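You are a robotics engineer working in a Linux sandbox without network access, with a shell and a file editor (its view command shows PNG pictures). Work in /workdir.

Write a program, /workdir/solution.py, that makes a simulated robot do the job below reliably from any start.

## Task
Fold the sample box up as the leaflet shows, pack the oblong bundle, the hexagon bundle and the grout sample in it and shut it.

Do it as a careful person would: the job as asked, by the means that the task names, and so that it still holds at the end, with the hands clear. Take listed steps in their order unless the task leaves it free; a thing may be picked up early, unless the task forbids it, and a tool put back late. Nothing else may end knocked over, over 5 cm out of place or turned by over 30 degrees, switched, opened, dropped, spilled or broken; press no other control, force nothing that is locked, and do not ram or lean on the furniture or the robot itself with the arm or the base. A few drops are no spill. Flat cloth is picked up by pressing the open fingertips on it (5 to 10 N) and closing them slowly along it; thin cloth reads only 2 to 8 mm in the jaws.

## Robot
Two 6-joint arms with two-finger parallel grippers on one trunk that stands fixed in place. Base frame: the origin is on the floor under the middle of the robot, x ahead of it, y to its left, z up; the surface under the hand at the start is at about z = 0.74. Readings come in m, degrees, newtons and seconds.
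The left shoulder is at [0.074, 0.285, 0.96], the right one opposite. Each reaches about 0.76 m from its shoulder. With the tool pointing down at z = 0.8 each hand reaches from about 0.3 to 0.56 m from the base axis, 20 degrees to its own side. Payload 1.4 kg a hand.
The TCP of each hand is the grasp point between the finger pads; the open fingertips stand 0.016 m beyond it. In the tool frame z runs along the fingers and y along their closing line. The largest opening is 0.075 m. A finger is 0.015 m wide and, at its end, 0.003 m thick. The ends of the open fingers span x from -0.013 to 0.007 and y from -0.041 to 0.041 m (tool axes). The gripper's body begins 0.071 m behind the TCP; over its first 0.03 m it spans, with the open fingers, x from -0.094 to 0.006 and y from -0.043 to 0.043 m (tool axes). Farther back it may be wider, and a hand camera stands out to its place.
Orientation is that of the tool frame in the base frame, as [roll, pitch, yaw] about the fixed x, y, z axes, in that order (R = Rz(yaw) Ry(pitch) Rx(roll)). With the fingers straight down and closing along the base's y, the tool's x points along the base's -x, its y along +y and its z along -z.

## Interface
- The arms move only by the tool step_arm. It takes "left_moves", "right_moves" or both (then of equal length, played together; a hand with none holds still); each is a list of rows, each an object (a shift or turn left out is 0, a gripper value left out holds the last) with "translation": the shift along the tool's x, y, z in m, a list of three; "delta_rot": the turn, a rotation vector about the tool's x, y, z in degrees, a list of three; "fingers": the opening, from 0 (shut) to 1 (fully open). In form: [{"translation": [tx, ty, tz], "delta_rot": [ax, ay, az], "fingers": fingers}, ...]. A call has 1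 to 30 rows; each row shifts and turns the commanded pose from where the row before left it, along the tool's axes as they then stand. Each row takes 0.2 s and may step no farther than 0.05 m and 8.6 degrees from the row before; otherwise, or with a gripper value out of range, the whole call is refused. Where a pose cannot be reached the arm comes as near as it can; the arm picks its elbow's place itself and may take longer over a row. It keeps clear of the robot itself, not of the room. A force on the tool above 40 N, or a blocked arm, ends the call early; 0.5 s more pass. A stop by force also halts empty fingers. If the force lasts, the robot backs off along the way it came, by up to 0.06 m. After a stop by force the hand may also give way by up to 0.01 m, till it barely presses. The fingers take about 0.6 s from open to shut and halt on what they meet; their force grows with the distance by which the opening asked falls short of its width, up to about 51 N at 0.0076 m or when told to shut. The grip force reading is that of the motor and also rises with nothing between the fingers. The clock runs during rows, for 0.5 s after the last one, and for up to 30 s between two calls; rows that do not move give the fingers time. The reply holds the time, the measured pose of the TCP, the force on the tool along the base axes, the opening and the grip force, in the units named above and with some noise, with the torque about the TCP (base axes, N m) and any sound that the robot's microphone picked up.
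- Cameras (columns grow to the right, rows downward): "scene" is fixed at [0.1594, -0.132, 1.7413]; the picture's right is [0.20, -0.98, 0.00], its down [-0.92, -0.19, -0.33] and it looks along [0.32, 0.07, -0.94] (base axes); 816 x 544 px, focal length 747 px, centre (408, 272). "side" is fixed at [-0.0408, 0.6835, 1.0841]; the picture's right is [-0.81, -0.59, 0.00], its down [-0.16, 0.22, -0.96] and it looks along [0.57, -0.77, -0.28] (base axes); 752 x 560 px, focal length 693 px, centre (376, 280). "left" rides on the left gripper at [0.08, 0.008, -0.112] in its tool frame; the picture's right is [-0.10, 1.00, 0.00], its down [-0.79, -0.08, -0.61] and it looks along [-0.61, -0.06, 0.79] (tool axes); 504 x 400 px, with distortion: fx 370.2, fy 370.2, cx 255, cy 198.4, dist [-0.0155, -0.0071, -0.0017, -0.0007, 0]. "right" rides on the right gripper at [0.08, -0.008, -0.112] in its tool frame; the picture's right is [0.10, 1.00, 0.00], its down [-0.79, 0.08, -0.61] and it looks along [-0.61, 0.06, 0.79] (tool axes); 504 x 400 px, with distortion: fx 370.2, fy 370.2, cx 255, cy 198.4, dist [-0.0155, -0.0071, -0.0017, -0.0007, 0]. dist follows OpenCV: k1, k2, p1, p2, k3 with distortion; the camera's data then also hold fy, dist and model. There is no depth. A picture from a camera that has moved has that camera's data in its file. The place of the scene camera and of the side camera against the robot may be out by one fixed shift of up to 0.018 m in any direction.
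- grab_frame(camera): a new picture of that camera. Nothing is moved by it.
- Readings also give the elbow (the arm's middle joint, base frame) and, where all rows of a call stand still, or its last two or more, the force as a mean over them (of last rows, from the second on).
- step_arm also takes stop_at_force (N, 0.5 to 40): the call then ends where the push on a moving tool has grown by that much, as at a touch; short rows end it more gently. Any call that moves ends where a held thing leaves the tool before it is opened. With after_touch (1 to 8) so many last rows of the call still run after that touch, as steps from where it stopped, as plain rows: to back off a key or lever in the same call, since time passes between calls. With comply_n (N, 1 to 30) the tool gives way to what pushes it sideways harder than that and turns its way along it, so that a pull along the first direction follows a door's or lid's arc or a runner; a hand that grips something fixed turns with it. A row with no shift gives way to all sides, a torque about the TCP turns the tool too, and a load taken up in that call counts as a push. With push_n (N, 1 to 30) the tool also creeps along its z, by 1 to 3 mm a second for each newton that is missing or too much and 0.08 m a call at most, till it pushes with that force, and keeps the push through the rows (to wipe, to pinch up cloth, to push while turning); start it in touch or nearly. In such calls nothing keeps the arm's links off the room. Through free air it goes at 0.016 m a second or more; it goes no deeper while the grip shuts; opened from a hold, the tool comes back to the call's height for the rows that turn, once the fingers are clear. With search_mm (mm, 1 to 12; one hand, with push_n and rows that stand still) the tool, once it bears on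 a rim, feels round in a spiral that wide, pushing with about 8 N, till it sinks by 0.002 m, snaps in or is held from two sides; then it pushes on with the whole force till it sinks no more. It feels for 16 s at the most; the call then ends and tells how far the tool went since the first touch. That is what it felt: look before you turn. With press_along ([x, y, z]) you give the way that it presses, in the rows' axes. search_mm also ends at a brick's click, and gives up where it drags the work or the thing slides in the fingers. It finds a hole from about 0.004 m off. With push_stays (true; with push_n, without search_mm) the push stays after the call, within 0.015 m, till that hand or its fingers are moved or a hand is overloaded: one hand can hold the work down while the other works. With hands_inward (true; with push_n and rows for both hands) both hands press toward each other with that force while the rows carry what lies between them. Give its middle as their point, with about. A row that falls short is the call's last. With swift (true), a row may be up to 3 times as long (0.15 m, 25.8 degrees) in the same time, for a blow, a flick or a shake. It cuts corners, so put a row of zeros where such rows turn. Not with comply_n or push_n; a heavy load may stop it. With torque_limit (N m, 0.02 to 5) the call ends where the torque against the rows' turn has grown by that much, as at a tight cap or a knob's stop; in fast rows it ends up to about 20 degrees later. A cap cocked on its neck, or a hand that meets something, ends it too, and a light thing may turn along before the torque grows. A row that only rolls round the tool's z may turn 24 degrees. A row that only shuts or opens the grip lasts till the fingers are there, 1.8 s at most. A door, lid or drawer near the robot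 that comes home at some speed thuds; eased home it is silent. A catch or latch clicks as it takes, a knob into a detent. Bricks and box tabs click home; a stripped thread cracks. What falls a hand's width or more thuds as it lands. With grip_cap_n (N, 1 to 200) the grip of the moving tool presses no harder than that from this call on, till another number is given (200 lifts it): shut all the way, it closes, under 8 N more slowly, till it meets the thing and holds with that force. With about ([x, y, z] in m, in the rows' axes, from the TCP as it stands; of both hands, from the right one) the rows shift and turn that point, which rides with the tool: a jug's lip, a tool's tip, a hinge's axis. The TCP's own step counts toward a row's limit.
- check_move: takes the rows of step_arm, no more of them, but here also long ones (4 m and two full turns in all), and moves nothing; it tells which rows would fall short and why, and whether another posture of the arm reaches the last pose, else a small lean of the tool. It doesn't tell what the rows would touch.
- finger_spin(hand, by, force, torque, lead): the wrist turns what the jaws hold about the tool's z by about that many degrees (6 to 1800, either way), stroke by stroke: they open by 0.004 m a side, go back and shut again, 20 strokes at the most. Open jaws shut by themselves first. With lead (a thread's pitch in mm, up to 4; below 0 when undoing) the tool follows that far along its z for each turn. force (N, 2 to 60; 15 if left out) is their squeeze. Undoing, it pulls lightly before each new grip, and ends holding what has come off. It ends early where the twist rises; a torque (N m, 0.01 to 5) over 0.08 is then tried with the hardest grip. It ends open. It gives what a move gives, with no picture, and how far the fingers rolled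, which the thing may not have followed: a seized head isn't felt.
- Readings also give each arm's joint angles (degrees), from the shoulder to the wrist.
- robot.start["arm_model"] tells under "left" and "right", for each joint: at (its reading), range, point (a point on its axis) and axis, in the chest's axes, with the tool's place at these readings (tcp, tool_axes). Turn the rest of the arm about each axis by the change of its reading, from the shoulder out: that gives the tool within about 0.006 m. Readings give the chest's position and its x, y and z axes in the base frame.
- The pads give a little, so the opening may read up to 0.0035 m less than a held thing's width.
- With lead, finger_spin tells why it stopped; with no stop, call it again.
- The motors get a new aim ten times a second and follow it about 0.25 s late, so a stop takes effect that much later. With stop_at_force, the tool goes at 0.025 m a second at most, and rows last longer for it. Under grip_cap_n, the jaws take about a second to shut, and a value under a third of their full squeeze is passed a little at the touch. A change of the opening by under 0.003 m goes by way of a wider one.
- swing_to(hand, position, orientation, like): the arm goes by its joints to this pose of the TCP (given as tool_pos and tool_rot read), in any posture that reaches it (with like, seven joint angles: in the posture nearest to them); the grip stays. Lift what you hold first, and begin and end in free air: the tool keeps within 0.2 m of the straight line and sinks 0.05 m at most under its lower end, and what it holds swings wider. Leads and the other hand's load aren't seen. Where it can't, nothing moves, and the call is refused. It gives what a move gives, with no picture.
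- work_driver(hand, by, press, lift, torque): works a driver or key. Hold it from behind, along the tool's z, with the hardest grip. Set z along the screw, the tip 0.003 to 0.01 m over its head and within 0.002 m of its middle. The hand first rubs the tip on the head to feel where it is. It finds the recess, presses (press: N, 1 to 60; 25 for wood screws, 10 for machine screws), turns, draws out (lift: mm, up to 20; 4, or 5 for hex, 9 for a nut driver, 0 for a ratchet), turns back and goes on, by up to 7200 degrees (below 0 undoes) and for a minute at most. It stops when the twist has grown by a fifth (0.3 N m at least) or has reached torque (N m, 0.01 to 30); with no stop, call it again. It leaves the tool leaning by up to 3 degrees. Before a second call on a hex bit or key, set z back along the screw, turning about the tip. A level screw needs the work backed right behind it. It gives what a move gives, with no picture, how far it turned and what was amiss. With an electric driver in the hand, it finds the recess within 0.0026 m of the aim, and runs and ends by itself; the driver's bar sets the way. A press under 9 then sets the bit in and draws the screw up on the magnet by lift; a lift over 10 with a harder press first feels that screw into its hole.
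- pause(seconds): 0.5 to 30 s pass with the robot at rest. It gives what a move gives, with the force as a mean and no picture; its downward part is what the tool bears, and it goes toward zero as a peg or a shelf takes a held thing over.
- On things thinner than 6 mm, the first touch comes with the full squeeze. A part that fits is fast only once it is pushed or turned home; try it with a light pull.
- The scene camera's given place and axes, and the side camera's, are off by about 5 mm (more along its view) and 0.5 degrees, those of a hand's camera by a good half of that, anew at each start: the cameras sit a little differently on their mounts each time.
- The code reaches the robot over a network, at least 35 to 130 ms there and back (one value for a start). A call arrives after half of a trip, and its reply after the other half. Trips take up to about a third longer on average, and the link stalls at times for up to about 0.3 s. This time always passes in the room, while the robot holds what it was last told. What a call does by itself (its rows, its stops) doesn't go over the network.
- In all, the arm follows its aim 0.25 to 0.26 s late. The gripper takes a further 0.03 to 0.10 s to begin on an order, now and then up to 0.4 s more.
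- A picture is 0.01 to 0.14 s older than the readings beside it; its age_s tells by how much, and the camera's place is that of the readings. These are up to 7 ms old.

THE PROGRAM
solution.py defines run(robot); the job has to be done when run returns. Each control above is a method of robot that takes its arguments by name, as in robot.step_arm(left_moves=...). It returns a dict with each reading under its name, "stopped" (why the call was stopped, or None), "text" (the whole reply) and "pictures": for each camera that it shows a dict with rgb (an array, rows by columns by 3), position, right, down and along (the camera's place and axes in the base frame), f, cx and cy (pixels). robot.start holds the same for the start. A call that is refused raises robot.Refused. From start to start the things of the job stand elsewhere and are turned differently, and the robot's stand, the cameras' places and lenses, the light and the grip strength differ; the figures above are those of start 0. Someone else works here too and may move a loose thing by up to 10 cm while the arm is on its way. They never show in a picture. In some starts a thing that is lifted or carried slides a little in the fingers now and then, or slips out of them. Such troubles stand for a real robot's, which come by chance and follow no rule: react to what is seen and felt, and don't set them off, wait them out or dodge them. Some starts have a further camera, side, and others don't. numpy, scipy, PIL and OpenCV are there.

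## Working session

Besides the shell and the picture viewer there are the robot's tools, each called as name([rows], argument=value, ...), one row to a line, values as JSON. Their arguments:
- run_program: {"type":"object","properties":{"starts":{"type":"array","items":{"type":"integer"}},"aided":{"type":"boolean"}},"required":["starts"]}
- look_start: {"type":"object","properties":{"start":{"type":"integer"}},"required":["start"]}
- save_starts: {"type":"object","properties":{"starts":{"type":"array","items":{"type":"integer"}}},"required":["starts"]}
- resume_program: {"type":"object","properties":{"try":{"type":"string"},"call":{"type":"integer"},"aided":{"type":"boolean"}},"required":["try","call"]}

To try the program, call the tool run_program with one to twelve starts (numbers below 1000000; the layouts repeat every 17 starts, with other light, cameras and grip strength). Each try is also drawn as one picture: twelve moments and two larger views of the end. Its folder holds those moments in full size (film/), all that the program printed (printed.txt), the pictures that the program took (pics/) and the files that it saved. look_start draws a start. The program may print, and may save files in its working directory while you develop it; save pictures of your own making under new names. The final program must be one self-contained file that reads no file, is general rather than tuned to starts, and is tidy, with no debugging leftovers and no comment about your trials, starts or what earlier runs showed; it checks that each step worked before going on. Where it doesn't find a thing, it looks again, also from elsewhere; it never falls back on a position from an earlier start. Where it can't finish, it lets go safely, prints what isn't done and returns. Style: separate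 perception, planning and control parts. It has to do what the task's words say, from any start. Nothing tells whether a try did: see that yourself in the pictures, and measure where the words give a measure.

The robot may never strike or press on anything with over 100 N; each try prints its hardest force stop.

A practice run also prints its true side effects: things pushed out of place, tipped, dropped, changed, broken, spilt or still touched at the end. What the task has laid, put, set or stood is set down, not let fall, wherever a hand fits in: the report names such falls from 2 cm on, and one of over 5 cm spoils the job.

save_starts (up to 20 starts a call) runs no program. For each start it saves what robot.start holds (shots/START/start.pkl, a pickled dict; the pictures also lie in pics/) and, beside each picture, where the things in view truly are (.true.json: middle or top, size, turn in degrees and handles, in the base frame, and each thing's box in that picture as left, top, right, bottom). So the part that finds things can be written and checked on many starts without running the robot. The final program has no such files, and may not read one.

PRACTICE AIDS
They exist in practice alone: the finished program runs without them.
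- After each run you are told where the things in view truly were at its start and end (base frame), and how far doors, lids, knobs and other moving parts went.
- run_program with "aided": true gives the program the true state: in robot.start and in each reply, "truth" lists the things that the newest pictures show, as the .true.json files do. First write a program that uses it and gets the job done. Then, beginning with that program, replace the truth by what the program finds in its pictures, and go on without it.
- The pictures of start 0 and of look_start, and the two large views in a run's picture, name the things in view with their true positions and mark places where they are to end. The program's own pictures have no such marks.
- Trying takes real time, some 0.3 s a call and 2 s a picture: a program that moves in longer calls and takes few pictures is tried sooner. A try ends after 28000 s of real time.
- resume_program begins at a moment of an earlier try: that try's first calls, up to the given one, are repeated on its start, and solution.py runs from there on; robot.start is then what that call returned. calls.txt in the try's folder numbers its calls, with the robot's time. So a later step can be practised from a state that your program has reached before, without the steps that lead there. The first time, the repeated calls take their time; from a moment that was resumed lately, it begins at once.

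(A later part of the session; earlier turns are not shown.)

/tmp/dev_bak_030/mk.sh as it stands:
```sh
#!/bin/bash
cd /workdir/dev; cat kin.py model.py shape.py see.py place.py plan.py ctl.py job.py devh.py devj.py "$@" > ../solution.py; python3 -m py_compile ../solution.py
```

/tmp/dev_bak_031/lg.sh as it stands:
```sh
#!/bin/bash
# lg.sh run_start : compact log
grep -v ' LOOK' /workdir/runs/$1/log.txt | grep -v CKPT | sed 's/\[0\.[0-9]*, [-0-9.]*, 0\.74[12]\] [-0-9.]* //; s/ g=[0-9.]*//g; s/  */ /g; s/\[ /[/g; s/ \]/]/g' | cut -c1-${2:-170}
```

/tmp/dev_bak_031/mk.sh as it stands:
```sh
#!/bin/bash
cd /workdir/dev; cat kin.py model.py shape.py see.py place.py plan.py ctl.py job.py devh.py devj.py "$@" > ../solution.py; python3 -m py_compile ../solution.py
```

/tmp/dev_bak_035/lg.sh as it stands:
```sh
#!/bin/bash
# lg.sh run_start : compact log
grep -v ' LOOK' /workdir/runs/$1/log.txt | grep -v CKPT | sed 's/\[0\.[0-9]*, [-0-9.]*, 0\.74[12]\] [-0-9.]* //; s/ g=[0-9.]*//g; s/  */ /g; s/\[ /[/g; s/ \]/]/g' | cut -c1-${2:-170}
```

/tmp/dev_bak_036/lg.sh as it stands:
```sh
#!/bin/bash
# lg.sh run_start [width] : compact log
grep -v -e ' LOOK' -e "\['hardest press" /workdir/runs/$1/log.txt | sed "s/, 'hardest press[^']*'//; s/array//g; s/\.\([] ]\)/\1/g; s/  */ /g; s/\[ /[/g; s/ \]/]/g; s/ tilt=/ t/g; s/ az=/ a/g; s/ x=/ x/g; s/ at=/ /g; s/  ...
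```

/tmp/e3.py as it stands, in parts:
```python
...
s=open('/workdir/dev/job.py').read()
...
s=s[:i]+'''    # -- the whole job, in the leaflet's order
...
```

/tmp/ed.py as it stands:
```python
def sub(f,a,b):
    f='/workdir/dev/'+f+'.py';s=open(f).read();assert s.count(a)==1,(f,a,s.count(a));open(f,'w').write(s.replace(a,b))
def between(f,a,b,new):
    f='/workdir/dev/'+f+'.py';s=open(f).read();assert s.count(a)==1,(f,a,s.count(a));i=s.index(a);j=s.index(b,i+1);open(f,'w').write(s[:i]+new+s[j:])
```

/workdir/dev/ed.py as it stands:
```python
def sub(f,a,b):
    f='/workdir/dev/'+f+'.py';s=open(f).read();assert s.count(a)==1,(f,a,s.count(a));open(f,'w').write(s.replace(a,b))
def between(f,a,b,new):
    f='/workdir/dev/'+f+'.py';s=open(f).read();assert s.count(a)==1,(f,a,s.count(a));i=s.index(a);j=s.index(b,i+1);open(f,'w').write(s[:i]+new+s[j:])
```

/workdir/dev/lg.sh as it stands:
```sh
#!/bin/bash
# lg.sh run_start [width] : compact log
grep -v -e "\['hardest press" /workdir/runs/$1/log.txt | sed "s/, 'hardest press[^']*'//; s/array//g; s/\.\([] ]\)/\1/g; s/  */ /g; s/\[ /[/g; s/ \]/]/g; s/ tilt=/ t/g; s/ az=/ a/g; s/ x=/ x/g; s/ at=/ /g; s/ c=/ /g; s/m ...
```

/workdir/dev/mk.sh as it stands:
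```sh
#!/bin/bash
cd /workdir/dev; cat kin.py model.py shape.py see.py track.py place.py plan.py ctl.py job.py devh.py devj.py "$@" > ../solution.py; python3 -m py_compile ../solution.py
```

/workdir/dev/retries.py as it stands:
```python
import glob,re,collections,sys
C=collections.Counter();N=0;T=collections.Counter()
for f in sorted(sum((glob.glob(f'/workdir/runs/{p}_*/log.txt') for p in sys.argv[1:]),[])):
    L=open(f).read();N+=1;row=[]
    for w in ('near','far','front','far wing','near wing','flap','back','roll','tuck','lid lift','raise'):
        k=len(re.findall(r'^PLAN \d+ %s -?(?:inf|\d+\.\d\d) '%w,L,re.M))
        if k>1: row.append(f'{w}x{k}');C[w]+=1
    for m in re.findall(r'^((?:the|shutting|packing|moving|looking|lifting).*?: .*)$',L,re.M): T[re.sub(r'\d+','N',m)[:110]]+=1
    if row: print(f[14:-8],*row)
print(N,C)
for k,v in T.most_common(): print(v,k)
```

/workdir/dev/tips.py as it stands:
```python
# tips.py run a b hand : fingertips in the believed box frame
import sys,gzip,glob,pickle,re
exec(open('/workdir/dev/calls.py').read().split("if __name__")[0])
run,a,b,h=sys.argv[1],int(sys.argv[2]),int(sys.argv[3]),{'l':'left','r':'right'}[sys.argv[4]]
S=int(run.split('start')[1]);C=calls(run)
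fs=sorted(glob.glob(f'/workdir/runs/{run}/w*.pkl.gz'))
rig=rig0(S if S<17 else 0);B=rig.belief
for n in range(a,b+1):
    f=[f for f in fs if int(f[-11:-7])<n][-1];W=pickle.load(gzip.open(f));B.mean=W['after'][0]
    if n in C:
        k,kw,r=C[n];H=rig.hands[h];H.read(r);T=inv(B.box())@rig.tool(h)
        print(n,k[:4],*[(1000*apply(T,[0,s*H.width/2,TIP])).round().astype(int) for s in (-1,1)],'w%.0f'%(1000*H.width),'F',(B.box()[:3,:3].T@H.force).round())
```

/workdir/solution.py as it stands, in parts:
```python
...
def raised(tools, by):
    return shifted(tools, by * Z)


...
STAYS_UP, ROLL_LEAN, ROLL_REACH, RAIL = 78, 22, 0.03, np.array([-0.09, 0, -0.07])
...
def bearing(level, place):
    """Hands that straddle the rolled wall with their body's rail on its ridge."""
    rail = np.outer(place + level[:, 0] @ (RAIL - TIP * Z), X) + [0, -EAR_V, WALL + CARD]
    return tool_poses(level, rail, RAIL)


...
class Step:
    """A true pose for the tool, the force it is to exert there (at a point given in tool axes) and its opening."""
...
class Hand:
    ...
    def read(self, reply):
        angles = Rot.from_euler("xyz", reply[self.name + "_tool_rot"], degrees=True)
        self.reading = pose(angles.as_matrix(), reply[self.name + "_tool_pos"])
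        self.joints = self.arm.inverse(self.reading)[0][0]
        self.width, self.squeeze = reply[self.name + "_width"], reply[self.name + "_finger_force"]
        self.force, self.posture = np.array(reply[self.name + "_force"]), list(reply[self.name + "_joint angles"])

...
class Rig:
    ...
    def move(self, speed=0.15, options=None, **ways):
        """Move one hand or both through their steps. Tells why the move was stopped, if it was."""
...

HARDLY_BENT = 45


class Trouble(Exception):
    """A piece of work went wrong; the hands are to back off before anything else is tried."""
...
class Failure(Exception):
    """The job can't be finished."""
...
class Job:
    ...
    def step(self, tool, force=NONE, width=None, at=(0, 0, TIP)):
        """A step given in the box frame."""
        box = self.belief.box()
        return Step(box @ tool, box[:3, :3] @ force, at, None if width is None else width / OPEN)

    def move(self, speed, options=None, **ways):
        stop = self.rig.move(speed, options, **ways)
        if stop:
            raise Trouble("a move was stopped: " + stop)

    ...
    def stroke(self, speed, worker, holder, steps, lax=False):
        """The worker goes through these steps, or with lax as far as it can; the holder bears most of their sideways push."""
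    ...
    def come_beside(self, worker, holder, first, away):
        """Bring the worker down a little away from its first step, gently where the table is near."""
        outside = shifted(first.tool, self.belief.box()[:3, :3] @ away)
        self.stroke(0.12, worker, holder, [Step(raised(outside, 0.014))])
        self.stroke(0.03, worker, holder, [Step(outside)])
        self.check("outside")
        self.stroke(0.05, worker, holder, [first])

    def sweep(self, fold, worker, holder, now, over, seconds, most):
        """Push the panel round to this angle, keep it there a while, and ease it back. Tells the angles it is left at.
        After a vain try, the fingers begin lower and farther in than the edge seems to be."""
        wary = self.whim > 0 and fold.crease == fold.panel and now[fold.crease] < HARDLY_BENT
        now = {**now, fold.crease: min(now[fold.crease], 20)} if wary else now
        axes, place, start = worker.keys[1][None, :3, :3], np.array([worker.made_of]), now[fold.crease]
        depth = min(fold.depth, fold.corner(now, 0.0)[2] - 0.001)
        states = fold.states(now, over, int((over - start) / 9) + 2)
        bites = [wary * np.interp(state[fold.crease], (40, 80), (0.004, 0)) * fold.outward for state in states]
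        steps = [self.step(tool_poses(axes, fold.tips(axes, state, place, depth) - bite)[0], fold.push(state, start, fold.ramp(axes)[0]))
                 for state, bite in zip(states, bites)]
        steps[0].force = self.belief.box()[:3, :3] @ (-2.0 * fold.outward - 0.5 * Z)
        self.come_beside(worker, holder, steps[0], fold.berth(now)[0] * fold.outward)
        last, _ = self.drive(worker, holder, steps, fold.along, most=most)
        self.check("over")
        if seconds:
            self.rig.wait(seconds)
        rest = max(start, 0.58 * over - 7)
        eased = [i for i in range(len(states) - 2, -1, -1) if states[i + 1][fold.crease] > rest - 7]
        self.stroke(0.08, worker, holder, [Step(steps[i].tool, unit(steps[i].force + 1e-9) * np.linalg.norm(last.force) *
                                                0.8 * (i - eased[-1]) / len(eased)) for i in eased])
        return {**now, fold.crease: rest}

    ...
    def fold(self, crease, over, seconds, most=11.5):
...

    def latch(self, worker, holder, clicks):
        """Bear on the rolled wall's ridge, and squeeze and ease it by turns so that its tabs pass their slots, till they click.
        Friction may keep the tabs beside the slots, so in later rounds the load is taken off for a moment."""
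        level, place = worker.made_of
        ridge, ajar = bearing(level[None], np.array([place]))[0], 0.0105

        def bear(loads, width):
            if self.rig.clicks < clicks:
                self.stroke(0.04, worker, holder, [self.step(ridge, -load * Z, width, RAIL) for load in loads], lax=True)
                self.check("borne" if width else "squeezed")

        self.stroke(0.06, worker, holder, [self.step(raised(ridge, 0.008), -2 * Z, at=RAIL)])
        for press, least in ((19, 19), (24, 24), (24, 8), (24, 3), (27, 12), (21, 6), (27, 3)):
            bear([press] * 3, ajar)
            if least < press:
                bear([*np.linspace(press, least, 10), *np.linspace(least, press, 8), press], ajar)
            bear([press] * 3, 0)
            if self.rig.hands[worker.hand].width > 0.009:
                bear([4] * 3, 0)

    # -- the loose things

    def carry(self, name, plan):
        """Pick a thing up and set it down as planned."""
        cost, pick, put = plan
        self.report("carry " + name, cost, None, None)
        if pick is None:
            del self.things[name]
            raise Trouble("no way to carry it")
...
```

run_program(starts=[137,120,122,32], aided=true)

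```text
start 137: the program ran to its end; ended at 1073 s after 859 calls; force stops 0; side effects: none; picture: runs/052_start137/film.png
truly, at the start (base frame, m): sample box middle [0.468, 0.131, 0.741], turned -18.0 degrees; oblong bundle middle [0.649, -0.332, 0.75], turned 0.0 degrees; sample box inside top [0.469, 0.133, 0.743], turned -18.0 degrees; hexagon bundle middle [0.409, -0.141, 0.75], turned 158.0 degrees; grout sample middle [0.619, -0.149, 0.755], turned 9.0 degrees; sample box left front ear middle [0.324, 0.064, 0.741], turned to -0.0 degrees (shut 90.0, open 0.0); sample box left side middle [0.357, 0.167, 0.741], turned to 0.0 degrees (shut 90.0, open 0.0); sample box front wall middle [0.436, 0.029, 0.741], turned to -0.0 degrees (shut 90.0, open 0.0); sample box wall top middle [0.427, 0.002, 0.741], turned to -0.0 degrees (shut 90.0, open 0.0); sample box inner wall middle [0.418, -0.025, 0.741], turned to -0.0 degrees (shut 90.0, open 0.0); sample box left back ear middle [0.389, 0.269, 0.741], turned to 0.0 degrees (shut 90.0, open 0.0); sample box back wall middle [0.501, 0.234, 0.741], turned to -0.0 degrees (shut 90.0, open 0.0); sample box right front ear middle [0.547, -0.007, 0.741], turned to -0.0 degrees (shut 90.0, open 0.0); sample box right side middle [0.58, 0.096, 0.741], turned to 0.0 degrees (shut 90.0, open 0.0); sample box left lid wing middle [0.431, 0.366, 0.741], turned to 0.0 degrees (shut 90.0, open 0.0); sample box right back ear middle [0.612, 0.198, 0.741], turned to 0.0 degrees (shut 90.0, open 0.0)
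truly, at the end (base frame, m): sample box middle [0.446, -0.094, 0.742], turned 2.0 degrees; oblong bundle middle [0.649, -0.332, 0.75], turned 0.0 degrees; sample box inside top [0.446, -0.093, 0.743], turned 2.0 degrees; hexagon bundle middle [0.488, -0.415, 0.75], turned 158.0 degrees; grout sample middle [0.379, -0.417, 0.755], turned 19.0 degrees; sample box right lid wing middle [0.526, 0.121, 0.761], turned to 92.2 degrees (shut 90.0, open 0.0); sample box left lid wing middle [0.357, 0.115, 0.761], turned to 103.1 degrees (shut 90.0, open 0.0); sample box lid flap middle [0.437, 0.201, 0.76], turned to 61.4 degrees (shut 90.0, open 0.0); sample box lid middle [0.44, 0.115, 0.741], turned to 0.1 degrees (shut 90.0, open 0.0); sample box wall top middle [0.449, -0.173, 0.792], turned to 90.7 degrees (shut 90.0, open 0.0); sample box back wall middle [0.443, 0.013, 0.742], turned to -0.1 degrees (shut 90.0, open 0.0); sample box right back ear middle [0.506, -0.013, 0.766], turned to 88.0 degrees (shut 90.0, open 0.0); sample box left back ear middle [0.381, -0.016, 0.766], turned to 86.4 degrees (shut 90.0, open 0.0); sample box left side middle [0.356, -0.097, 0.767], turned to 91.4 degrees (shut 90.0, open 0.0); sample box inner wall middle [0.449, -0.169, 0.767], turned to 88.5 degrees (shut 90.0, open 0.0); sample box left front ear middle [0.387, -0.175, 0.766], turned to 89.6 degrees (shut 90.0, open 0.0)
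truly, parts that move: sample box left front ear turns from 90 (shut) to 0 (open) degrees: -0 at the start, -56.3 to 149.8 on the way, 89.6 at the end; sample box left side turns from 90 (shut) to 0 (open) degrees: 0 at the start, 0 to 154 on the way, 91.4 at the end; sample box front wall turns from 90 (shut) to 0 (open) degrees: -0 at the start, -0.3 to 90.6 on the way, 89.5 at the end; sample box wall top turns from 90 (shut) to 0 (open) degrees: -0 at the start, -0 to 92.6 on the way, 90.7 at the end; sample box inner wall turns from 90 (shut) to 0 (open) degrees: -0 at the start, -0 to 138.7 on the way, 88.5 at the end; sample box left back ear turns from 90 (shut) to 0 (open) degrees: 0 at the start, -51 to 149.5 on the way, 86.4 at the end; sample box back wall turns from 90 (shut) to 0 (open) degrees: -0 at the start, -1.4 to 0.5 on the way, -0.1 at the end; sample box right front ear turns from 90 (shut) to 0 (open) degrees: -0 at the start, -62.2 to 149.8 on the way, 89.6 at the end

start 120: the program ran to its end; ended at 1049 s after 786 calls; force stops 0; side effects: none; picture: runs/052_start120/film.png
truly, at the start (base frame, m): sample box middle [0.468, 0.131, 0.741], turned -18.0 degrees; oblong bundle middle [0.649, -0.332, 0.75], turned 0.0 degrees; sample box inside top [0.469, 0.133, 0.743], turned -18.0 degrees; hexagon bundle middle [0.409, -0.141, 0.75], turned 158.0 degrees; grout sample middle [0.619, -0.149, 0.755], turned 9.0 degrees; sample box left side middle [0.357, 0.167, 0.741], turned to 0.0 degrees (shut 90.0, open 0.0); sample box left front ear middle [0.324, 0.064, 0.741], turned to -0.0 degrees (shut 90.0, open 0.0); sample box left back ear middle [0.389, 0.269, 0.741], turned to 0.0 degrees (shut 90.0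, open 0.0); sample box inner wall middle [0.418, -0.025, 0.741], turned to -0.0 degrees (shut 90.0, open 0.0); sample box front wall middle [0.436, 0.029, 0.741], turned to -0.0 degrees (shut 90.0, open 0.0); sample box wall top middle [0.427, 0.002, 0.741], turned to -0.0 degrees (shut 90.0, open 0.0); sample box back wall middle [0.501, 0.234, 0.741], turned to -0.0 degrees (shut 90.0, open 0.0); sample box right front ear middle [0.547, -0.007, 0.741], turned to -0.0 degrees (shut 90.0, open 0.0); sample box left lid wing middle [0.431, 0.366, 0.741], turned to 0.0 degrees (shut 90.0, open 0.0); sample box right side middle [0.58, 0.096, 0.741], turned to 0.0 degrees (shut 90.0, open 0.0); sample box lid middle [0.532, 0.331, 0.741], turned to 0.0 degrees (shut 90.0, open 0.0)
truly, at the end (base frame, m): sample box middle [0.451, -0.094, 0.742], turned 1.0 degrees; oblong bundle middle [0.649, -0.332, 0.75], turned 0.0 degrees; sample box inside top [0.451, -0.093, 0.743], turned 1.0 degrees; hexagon bundle middle [0.481, -0.4, 0.75], turned 137.0 degrees; grout sample middle [0.377, -0.36, 0.755], turned 19.0 degrees; sample box right lid wing middle [0.532, 0.12, 0.761], turned to 94.1 degrees (shut 90.0, open 0.0); sample box lid flap middle [0.445, 0.201, 0.76], turned to 62.0 degrees (shut 90.0, open 0.0); sample box left lid wing middle [0.364, 0.116, 0.761], turned to 102.3 degrees (shut 90.0, open 0.0); sample box lid middle [0.447, 0.115, 0.741], turned to 0.1 degrees (shut 90.0, open 0.0); sample box back wall middle [0.449, 0.013, 0.742], turned to -0.1 degrees (shut 90.0, open 0.0); sample box right back ear middle [0.513, -0.014, 0.768], turned to 88.1 degrees (shut 90.0, open 0.0); sample box left back ear middle [0.387, -0.016, 0.767], turned to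 87.8 degrees (shut 90.0, open 0.0); sample box wall top middle [0.453, -0.173, 0.793], turned to 86.2 degrees (shut 90.0, open 0.0); sample box left side middle [0.36, -0.096, 0.767], turned to 90.8 degrees (shut 90.0, open 0.0); sample box inner wall middle [0.453, -0.169, 0.768], turned to 92.9 degrees (shut 90.0, open 0.0); sample box left front ear middle [0.391, -0.174, 0.767], turned to 89.6 degrees (shut 90.0, open 0.0)
truly, parts that move: sample box left side turns from 90 (shut) to 0 (open) degrees: 0 at the start, 0 to 152.8 on the way, 90.8 at the end; sample box left front ear turns from 90 (shut) to 0 (open) degrees: -0 at the start, -52.3 to 149.7 on the way, 89.6 at the end; sample box left back ear turns from 90 (shut) to 0 (open) degrees: 0 at the start, -48.2 to 149.6 on the way, 87.8 at the end; sample box inner wall turns from 90 (shut) to 0 (open) degrees: -0 at the start, -0 to 138.8 on the way, 92.9 at the end; sample box front wall turns from 90 (shut) to 0 (open) degrees: -0 at the start, -0.3 to 90.6 on the way, 89.4 at the end; sample box wall top turns from 90 (shut) to 0 (open) degrees: -0 at the start, -0 to 88.1 on the way, 86.2 at the end; sample box back wall turns from 90 (shut) to 0 (open) degrees: -0 at the start, -0.7 to 0.6 on the way, -0.1 at the end; sample box right front ear turns from 90 (shut) to 0 (open) degrees: -0 at the start, -33.3 to 150.5 on the way, 89.6 at the end

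start 122: the program ran to its end; ended at 1060 s after 823 calls; force stops 0; side effects: none; picture: runs/052_start122/film.png
truly, at the start (base frame, m): sample box middle [0.386, 0.162, 0.741], turned 14.0 degrees; oblong bundle middle [0.377, -0.187, 0.75], turned -127.0 degrees; sample box inside top [0.385, 0.164, 0.743], turned 14.0 degrees; hexagon bundle middle [0.243, -0.056, 0.75], turned 60.0 degrees; grout sample middle [0.504, -0.123, 0.755], turned -17.0 degrees; sample box left front ear middle [0.299, 0.029, 0.741], turned to -0.0 degrees (shut 90.0, open 0.0); sample box inner wall middle [0.427, 0.003, 0.741], turned to -0.0 degrees (shut 90.0, open 0.0); sample box wall top middle [0.42, 0.03, 0.741], turned to -0.0 degrees (shut 90.0, open 0.0); sample box left side middle [0.272, 0.133, 0.741], turned to 0.0 degrees (shut 90.0, open 0.0); sample box front wall middle [0.413, 0.058, 0.741], turned to -0.0 degrees (shut 90.0, open 0.0); sample box left back ear middle [0.246, 0.236, 0.741], turned to 0.0 degrees (shut 90.0, open 0.0); sample box back wall middle [0.359, 0.266, 0.741], turned to -0.0 degrees (shut 90.0, open 0.0); sample box right side middle [0.499, 0.192, 0.741], turned to 0.0 degrees (shut 90.0, open 0.0); sample box left lid wing middle [0.229, 0.341, 0.741], turned to 0.0 degrees (shut 90.0, open 0.0); sample box right front ear middle [0.526, 0.087, 0.741], turned to -0.0 degrees (shut 90.0, open 0.0); sample box lid middle [0.334, 0.365, 0.741], turned to 0.0 degrees (shut 90.0, open 0.0)
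truly, at the end (base frame, m): sample box middle [0.445, -0.099, 0.742], turned 11.0 degrees; oblong bundle middle [0.397, -0.313, 0.751], turned -161.0 degrees; sample box inside top [0.444, -0.097, 0.743], turned 11.0 degrees; hexagon bundle middle [0.298, 0.558, 0.75], turned -100.0 degrees; grout sample middle [0.52, -0.309, 0.755], turned -80.0 degrees; sample box right lid wing middle [0.49, 0.126, 0.761], turned to 92.5 degrees (shut 90.0, open 0.0); sample box lid flap middle [0.39, 0.19, 0.761], turned to 65.9 degrees (shut 90.0, open 0.0); sample box lid middle [0.406, 0.107, 0.741], turned to 0.1 degrees (shut 90.0, open 0.0); sample box left lid wing middle [0.324, 0.095, 0.761], turned to 103.0 degrees (shut 90.0, open 0.0); sample box right back ear middle [0.492, -0.01, 0.767], turned to 88.0 degrees (shut 90.0, open 0.0); sample box wall top middle [0.459, -0.176, 0.793], turned to 87.0 degrees (shut 90.0, open 0.0); sample box back wall middle [0.425, 0.006, 0.742], turned to -0.1 degrees (shut 90.0, open 0.0); sample box left side middle [0.354, -0.116, 0.767], turned to 89.3 degrees (shut 90.0, open 0.0); sample box left back ear middle [0.368, -0.033, 0.767], turned to 88.1 degrees (shut 90.0, open 0.0); sample box left front ear middle [0.398, -0.188, 0.767], turned to 89.6 degrees (shut 90.0, open 0.0); sample box inner wall middle [0.458, -0.173, 0.768], turned to 92.2 degrees (shut 90.0, open 0.0)
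truly, parts that move: sample box left front ear turns from 90 (shut) to 0 (open) degrees: -0 at the start, -23.6 to 149.7 on the way, 89.6 at the end; sample box inner wall turns from 90 (shut) to 0 (open) degrees: -0 at the start, -0 to 122.8 on the way, 92.2 at the end; sample box wall top turns from 90 (shut) to 0 (open) degrees: -0 at the start, -0.1 to 87.6 on the way, 87 at the end; sample box left side turns from 90 (shut) to 0 (open) degrees: 0 at the start, 0 to 144.9 on the way, 89.3 at the end; sample box front wall turns from 90 (shut) to 0 (open) degrees: -0 at the start, -0.3 to 90.6 on the way, 89.4 at the end; sample box left back ear turns from 90 (shut) to 0 (open) degrees: 0 at the start, -24.1 to 150.2 on the way, 88.1 at the end; sample box back wall turns from 90 (shut) to 0 (open) degrees: -0 at the start, -0.3 to 0.3 on the way, -0.1 at the end; sample box right side turns from 90 (shut) to 0 (open) degrees: 0 at the start, 0 to 160.2 on the way, 89.2 at the end

start 32: the program ran to its end; ended at 1118 s after 887 calls; force stops 0; side effects: none; picture: runs/052_start32/film.png
truly, at the start (base frame, m): sample box middle [0.359, 0.051, 0.741], turned 15.0 degrees; oblong bundle middle [0.294, -0.271, 0.75], turned -34.0 degrees; sample box inside top [0.358, 0.053, 0.743], turned 15.0 degrees; hexagon bundle middle [0.466, -0.243, 0.75], turned -144.0 degrees; grout sample middle [0.249, -0.162, 0.755], turned 117.0 degrees; sample box left side middle [0.246, 0.02, 0.741], turned to 0.0 degrees (shut 90.0, open 0.0); sample box left front ear middle [0.275, -0.084, 0.741], turned to -0.0 degrees (shut 90.0, open 0.0); sample box left back ear middle [0.218, 0.123, 0.741], turned to 0.0 degrees (shut 90.0, open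 0.0); sample box front wall middle [0.387, -0.052, 0.741], turned to -0.0 degrees (shut 90.0, open 0.0); sample box back wall middle [0.33, 0.154, 0.741], turned to -0.0 degrees (shut 90.0, open 0.0); sample box wall top middle [0.395, -0.08, 0.741], turned to -0.0 degrees (shut 90.0, open 0.0); sample box inner wall middle [0.403, -0.108, 0.741], turned to -0.0 degrees (shut 90.0, open 0.0); sample box right side middle [0.472, 0.082, 0.741], turned to 0.0 degrees (shut 90.0, open 0.0); sample box left lid wing middle [0.199, 0.227, 0.741], turned to 0.0 degrees (shut 90.0, open 0.0); sample box lid middle [0.303, 0.253, 0.741], turned to 0.0 degrees (shut 90.0, open 0.0); sample box right front ear middle [0.5, -0.021, 0.741], turned to -0.0 degrees (shut 90.0, open 0.0)
truly, at the end (base frame, m): sample box middle [0.448, -0.06, 0.742], turned 0.0 degrees; oblong bundle middle [0.561, -0.233, 0.751], turned 119.0 degrees; sample box inside top [0.448, -0.058, 0.743], turned 0.0 degrees; hexagon bundle middle [0.495, -0.35, 0.75], turned -104.0 degrees; grout sample middle [0.405, -0.354, 0.755], turned 60.0 degrees; sample box right lid wing middle [0.535, 0.152, 0.761], turned to 95.9 degrees (shut 90.0, open 0.0); sample box lid flap middle [0.45, 0.236, 0.76], turned to 60.6 degrees (shut 90.0, open 0.0); sample box lid middle [0.45, 0.15, 0.741], turned to 0.1 degrees (shut 90.0, open 0.0); sample box left lid wing middle [0.367, 0.153, 0.761], turned to 102.3 degrees (shut 90.0, open 0.0); sample box right back ear middle [0.512, 0.019, 0.768], turned to 87.8 degrees (shut 90.0, open 0.0); sample box wall top middle [0.448, -0.138, 0.793], turned to 88.0 degrees (shut 90.0, open 0.0); sample box back wall middle [0.449, 0.048, 0.742], turned to -0.1 degrees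 (shut 90.0, open 0.0); sample box left back ear middle [0.386, 0.02, 0.767], turned to 87.8 degrees (shut 90.0, open 0.0); sample box left side middle [0.357, -0.059, 0.767], turned to 89.9 degrees (shut 90.0, open 0.0); leaflet middle [0.685, 0.14, 0.873], turned -90.0 degrees; sample box inner wall middle [0.448, -0.134, 0.768], turned to 91.2 degrees (shut 90.0, open 0.0)
truly, parts that move: sample box left side turns from 90 (shut) to 0 (open) degrees: 0 at the start, 0 to 146.3 on the way, 89.9 at the end; sample box left front ear turns from 90 (shut) to 0 (open) degrees: -0 at the start, -25.9 to 149.7 on the way, 89.6 at the end; sample box left back ear turns from 90 (shut) to 0 (open) degrees: 0 at the start, -27.9 to 149.9 on the way, 87.8 at the end; sample box front wall turns from 90 (shut) to 0 (open) degrees: -0 at the start, -0.3 to 90.6 on the way, 89.4 at the end; sample box back wall turns from 90 (shut) to 0 (open) degrees: -0 at the start, -2.5 to 0.4 on the way, -0.1 at the end; sample box wall top turns from 90 (shut) to 0 (open) degrees: -0 at the start, -0 to 89.7 on the way, 88 at the end; sample box inner wall turns from 90 (shut) to 0 (open) degrees: -0 at the start, -0 to 134.4 on the way, 91.2 at the end; sample box right side turns from 90 (shut) to 0 (open) degrees: 0 at the start, 0 to 145.6 on the way, 89.1 at the end
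```

```bash
cd /workdir; python3 dev/retries.py 052; for s in 137 120 122 32; do echo == $s; dev/lg.sh 052_start$s 200 | sed -n '/DONE the front wall [0-9]/,/DONE the inner/p' | sed -E 's/ (ffe|nfe|far|near|nbe|fbe)=[-0-9\/~]+//g; s/ l: w=[0-9.]+ \[[^]]*\]//' | cut -c1-110; done; python3 dev/tips.py 051_start129 455 472 r
```

```text
052_start120 rollx2
052_start122 rollx3
052_start137 rollx2
052_start32 rollx2
4 Counter({'roll': 4})
1 the inner wall: a move was stopped: out of reach
1 the far wing: the box is not where it was
== 137
DONE the front wall 434 t=572 cpu=46
P 435 roll 0.76 r 0.41 -40.0 t22 a-87 x-180 | l 0.31 [-20 55 3] t0 a-180 x-150
440 L rls 60-0 69-1 115-0 box -5 1 0 
 >> 467 ['stopped in row 1 (right hand): the held thing left the tool']
 477 tucked front=90 inner=137 top=18 0 r: w=25.4 [1 -2 5]
 480 closed front=91 inner=126 top=49 0 r: w=11.8 [0 -0 5]
489 L lrs 134-0 51-1 122-2 box -5 2 0 front=50/52 top=37/30 inner=73/81
P 490 roll 2.22 r 0.74 -40.0 t22 a-87 x-180 | l 1.18 [0 55 3] t24 a180 x-145
495 L rls 65-0 100-0 99-7 box -5 1 0 top=37/30 inner=74/81
 >> 518 ['stopped in row 1 (right hand): the held thing left the tool']
 >> 519 ['stopped in row 2 (right hand): the held thing left the tool']
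 531 tucked front=90 inner=126 top=32 0 r: w=23.9 [4 6 1]
 >> 532 ['stopped in row 4 (right hand): the held thing left the tool']
 535 closed front=91 inner=124 top=52 0 r: w=10.6 [4 7 2]
 >> 537 ['stopped in row 6 (right hand): the held thing left the tool']
 540 pressed front=90 inner=111 top=66 0 r: w=11.2 [4 9 -7]
 543 squeezed front=90 inner=113 top=67 0 r: w=8.9 [3 10 -7]
 546 pressed front=90 inner=108 top=70 0 r: w=10.8 [7 11 -5]
 549 squeezed front=90 inner=111 top=70 0 r: w=8.4 [6 11 -6]
 552 pressed front=90 inner=108 top=70 0 r: w=10.7 [7 10 -6]
 555 pressed front=90 inner=108 top=70 0 r: w=11.0 [7 10 -4]
 558 squeezed front=90 inner=111 top=70 0 r: w=8.3 [7 11 -4]
 561 pressed front=90 inner=108 top=70 0 r: w=10.6 [7 10 -5]
 >> 562 ['stopped in row 2 (right hand): the held thing left the tool']
 565 pressed front=90 inner=111 top=67 0 r: w=10.8 [10 12 -5]
 568 squeezed front=90 inner=112 top=68 0 r: w=8.8 [10 13 -5]
 >> 569 ['heard: click, click']
 571 pressed front=90 inner=88 top=92 2 r: w=11.2 [10 12 -2]
579 L lrs 71-0 72-0 107-1 box -5 3 0 front=87/90 top=86/91 inner=87/88
DONE the inner wall 579 t=732 cpu=53
== 120
DONE the front wall 413 t=569 cpu=41
P 414 roll 0.84 r 0.37 -40.0 t22 a-87 x-180 | l 0.43 [-20 55 3] t0 a-180 x-150
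419 L rls 62-0 69-1 122-0 box -5 2 0 
 447 tucked front=90 inner=139 top=12 0 r: w=25.4 [2 -1 -2]
 450 closed front=91 inner=126 top=46 0 r: w=12.4 [2 -1 -3]
459 L lrs 127-0 80-1 129-0 box -5 2 0 front=51/52 top=32/30 inner=75/79
P 460 roll 2.19 r 0.70 -40.0 t22 a-87 x-180 | l 1.19 [0 55 3] t24 a180 x-145
465 L rls 80-1 100-0 127-1 box -5 2 0 
 487 tucked front=89 inner=116 top=40 0 r: w=28.0 [1 1 2]
 >> 488 ['stopped in row 4 (right hand): the held thing left the tool']
 491 closed front=90 inner=122 top=54 0 r: w=10.9 [-0 1 1]
 >> 493 ['stopped in row 5 (right hand): the held thing left the tool']
 496 pressed front=90 inner=108 top=70 0 r: w=11.1 [1 2 -6]
 499 squeezed front=90 inner=110 top=70 0 r: w=8.7 [2 2 -6]
 >> 500 ['heard: click, click']
 502 pressed front=90 inner=96 top=85 2 r: w=11.1 [4 3 -3]
510 L lrs 78-0 66-1 99-10 box -5 2 0 front=89/90 top=89/87 inner=90/92
DONE the inner wall 510 t=691 cpu=47
== 122
DONE the front wall 443 t=577 cpu=38
P 444 roll 1.24 r 0.39 -40.0 t22 a-87 x-180 | l 0.81 [-20 55 3] t0 a-180 x-150
449 L rls 79-0 72-1 156-1 box 4 0 0 inner=18/22
 479 tucked front=88 inner=100 top=52 0 r: w=23.5 [0 1 -2]
 >> 480 ['stopped in row 3 (right hand): the held thing left the tool']
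 483 closed front=90 inner=121 top=56 0 r: w=10.3 [-1 1 2]
492 L lrs 150-0 111-0 155-0 box 4 0 0 front=51/52 top=29/31 inner=71/71
P 492 slide [35 -7 10] 1 0.17 r 0.17 [-122 0 0] t10 a110 x-91 | -
498 L lrs 0-0 54-0 180-0 box 4 0 0 
 502 pinched 0 r: w=2.1 [-1 -1 1]
 503 towed 0 r: w=2.1 [-1 1 2]
507 L rls 40-0 0-0 172-0 box 4 0 0 
P 508 roll 1.90 r 0.75 -40.0 t22 a-79 x-178 | l 0.23 [-20 40 3] t12 a180 x-149
513 L rls 110-4 81-0 148-0 box 4 0 0 
 >> 521 ['left OOR: row 1 (row 1: the arm would meet the other arm; short by 0.005 m and 1.0 degrees)', 'right
the inner wall: a move was stopped: out of reach
529 L lrs 178-0 100-1 131-0 box 4 0 0 front=50/52 top=41/31 inner=66/71
P 529 slide [39 -7 10] 1 0.13 r 0.13 [122 0 0] t18 a-91 x-90 | -
535 L lrs 154-0 59-4 98-0 box 4 0 0 top=41/31 inner=66/71
 540 pinched 0 r: w=2.1 [3 1 5]
 541 towed 0 r: w=2.1 [2 1 -1]
545 L rls 70-2 154-0 119-0 box 3 0 0 top=41/31 inner=67/71
P 546 roll 2.68 r 0.65 -40.0 t22 a-87 x-180 | l 1.12 [-20 55 3] t24 a90 x154
551 L rls 83-0 91-7 152-0 box 4 0 0 top=39/31 inner=66/71
 573 tucked front=88 inner=110 top=44 0 r: w=26.3 [0 0 -1]
 576 closed front=91 inner=122 top=57 0 r: w=8.6 [-0 1 -1]
 580 pressed front=90 inner=108 top=70 0 r: w=10.9 [1 1 -7]
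 583 squeezed front=90 inner=110 top=70 0 r: w=8.4 [1 2 -7]
 >> 584 ['heard: click, click']
 586 pressed front=90 inner=94 top=86 2 r: w=10.9 [3 1 -5]
594 L lrs 170-0 123-0 140-0 box 4 0 0 front=87/89 top=88/87 inner=90/92
DONE the inner wall 594 t=770 cpu=54
== 32
DONE the front wall 455 t=590 cpu=39
P 456 roll 1.12 r 0.35 -40.0 t22 a-87 x-180 | l 0.73 [-20 55 3] t0 a-180 x-150
461 L rls 60-0 74-0 122-1 box -3 2 1 
 489 tucked front=90 inner=134 top=18 0 r: w=26.3 [1 -1 -2]
 492 closed front=91 inner=126 top=47 0 r: w=12.4 [2 -1 -3]
501 L lrs 147-0 72-0 162-0 box -4 3 1 front=51/52 top=32/32 inner=73/75
P 502 roll 2.30 r 0.68 -40.0 t22 a-87 x-180 | l 0.88 [0 55 3] t24 a90 x-125
507 L rls 69-0 52-0 106-0 box -4 2 1 
 529 tucked front=89 inner=114 top=43 0 r: w=25.9 [2 -1 -0]
 >> 530 ['stopped in row 4 (right hand): the held thing left the tool']
 533 closed front=90 inner=121 top=55 0 r: w=11.4 [1 0 -0]
 537 pressed front=90 inner=109 top=69 0 r: w=10.7 [4 1 -9]
 540 squeezed front=90 inner=111 top=69 0 r: w=8.7 [3 1 -9]
 >> 541 ['heard: click, click']
 543 pressed front=90 inner=92 top=89 2 r: w=11.2 [7 1 -5]
551 L lrs 107-0 92-0 109-0 box -4 3 1 front=88/89 top=79/88~7 inner=90/91
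556 L lrs 126-0 33-5 116-0 box -3 3 0 top=79/88~7 inner=90/91
561 L lrs 117-0 84-0 127-0 box -4 3 0 top=79/88~7
DONE the inner wall 561 t=717 cpu=46
455 step [-167  -57   24] [-167  -57   24] w0 F [ 0. -0.  2.]
456 step [-169  -58   10] [-169  -58   10] w0 F [-2. -1.  2.]
457 step [-142  -59   13] [-141  -59   13] w0 F [-2.  2. -0.]
458 step [-140  -59   17] [-140  -59   17] w0 F [-1.  0. -2.]
459 step [-139  -60   18] [-139  -60   18] w0 F [-4. -1. -2.]
460 step [-139  -60   18] [-139  -60   18] w0 F [-3.  0. -2.]
461 step [-139  -60   19] [-139  -60   19] w0 F [-2. -0. -2.]
462 step [-138  -60   21] [-138  -60   21] w0 F [-3.  0. -2.]
463 step [-138  -60   22] [-137  -60   22] w0 F [-5. -0. -2.]
464 step [-137  -60   24] [-136  -60   24] w0 F [-4. -1. -1.]
465 step [-136  -60   25] [-136  -60   25] w0 F [-5. -1. -1.]
466 step [-135  -60   26] [-135  -60   26] w0 F [-7. -1. -2.]
467 step [-134  -60   28] [-133  -60   28] w0 F [-7. -0.  0.]
468 step [-132  -60   30] [-132  -60   30] w0 F [-5. -2. -1.]
469 step [-132  -60   30] [-132  -60   30] w0 F [-7. -1.  0.]
470 step [-131  -60   31] [-131  -60   31] w0 F [-5. -1.  0.]
```

```bash
cd /workdir; python3 - <<'E'
exec(open('/workdir/dev/ed.py').read())
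sub('job','''        After a vain try, the fingers begin lower and farther in than the edge seems to be."""''','''        After a vain try, the fingers come in along the table, and farther than the edge seems to be."""''')
sub('job','''(-2.0 * fold.outward - 0.5 * Z)''','''-((2 + 2 * wary) * fold.outward + (0.5 + 3.5 * wary) * Z)''')
sub('job','''[Step(outside)])''','''[Step(outside, min(first.force[2], 0) * Z)])''')
between('job','''    def latch(self''','''    # -- the loose things''','''    def latch(self, worker, holder, clicks):
        """Bear on the rolled wall's ridge, and squeeze and ease it by turns so that its tabs pass their slots, till they click.
        The tabs may skip the slots, so later rounds squeeze more gently or take the load off for a moment."""
        (level, place), hand = worker.made_of, self.rig.hands[worker.hand]
        ridge, ajar = bearing(level[None], np.array([place]))[0], 0.0105

        def bear(loads, width):
            if self.rig.clicks < clicks:
                self.stroke(0.04, worker, holder, [self.step(ridge, -load * Z, width, RAIL) for load in loads], lax=True)
                self.check("borne" if width else "squeezed")

        self.stroke(0.06, worker, holder, [self.step(raised(ridge, 0.008), -2 * Z, at=RAIL)])
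        for press, least, squeeze in LATCHING:
            bear([press] * 3, ajar)
            if least < press:
                bear([*np.linspace(press, least, 6), *np.linspace(least, press, 6), press], ajar)
            if self.rig.clicks >= clicks:
                break
            self.rig.move(0.04, {"grip_cap_n": squeeze}, **{worker.hand: hand.last})
            bear([press] * (3 if squeeze > 50 else 7), 0)
            if squeeze > 50 and hand.width > 0.009:
                bear([4] * 3, 0)

''')
sub('job','''HARDLY_BENT = 45
''','''HARDLY_BENT = 45
# Round by round (N): the load on the front wall's ridge, what it is eased to in between, and the most that the fingers squeeze.
LATCHING = ((19, 19, 200), (24, 24, 200), (24, 24, 14), (24, 3, 200), (24, 24, 200), (27, 27, 20), (21, 3, 200), (24, 24, 200))
''')
E
cat > dev/x_retry.py <<'E'

LATCHING = ((19, 19, 200), (24, 24, 7.5), (24, 24, 12), (24, 24, 18), (24, 24, 200), (24, 3, 200), (24, 24, 200), (21, 3, 200), (24, 24, 200))
Dev0=Job
class Retry(Dev0):
    spoil=1
    def sweep(s,*a):
        w=s.whim;s.whim=max(w,1)
        try: return Dev0.sweep(s,*a)
        finally: s.whim=w
    def check(s,tag): Dev0.check(s,'pressed' if tag=='borne' else tag)
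    def latch(s,worker,holder,clicks):
        s.spoil-=1
        if s.spoil<0: return Dev0.latch(s,worker,holder,clicks)
    def fold_lid(s): raise Failure('test over')
Job=Retry
E
dev/mk.sh x_retry.py && tail -2 solution.py
```

```text
    def fold_lid(s): raise Failure('test over')
Job=Retry
```

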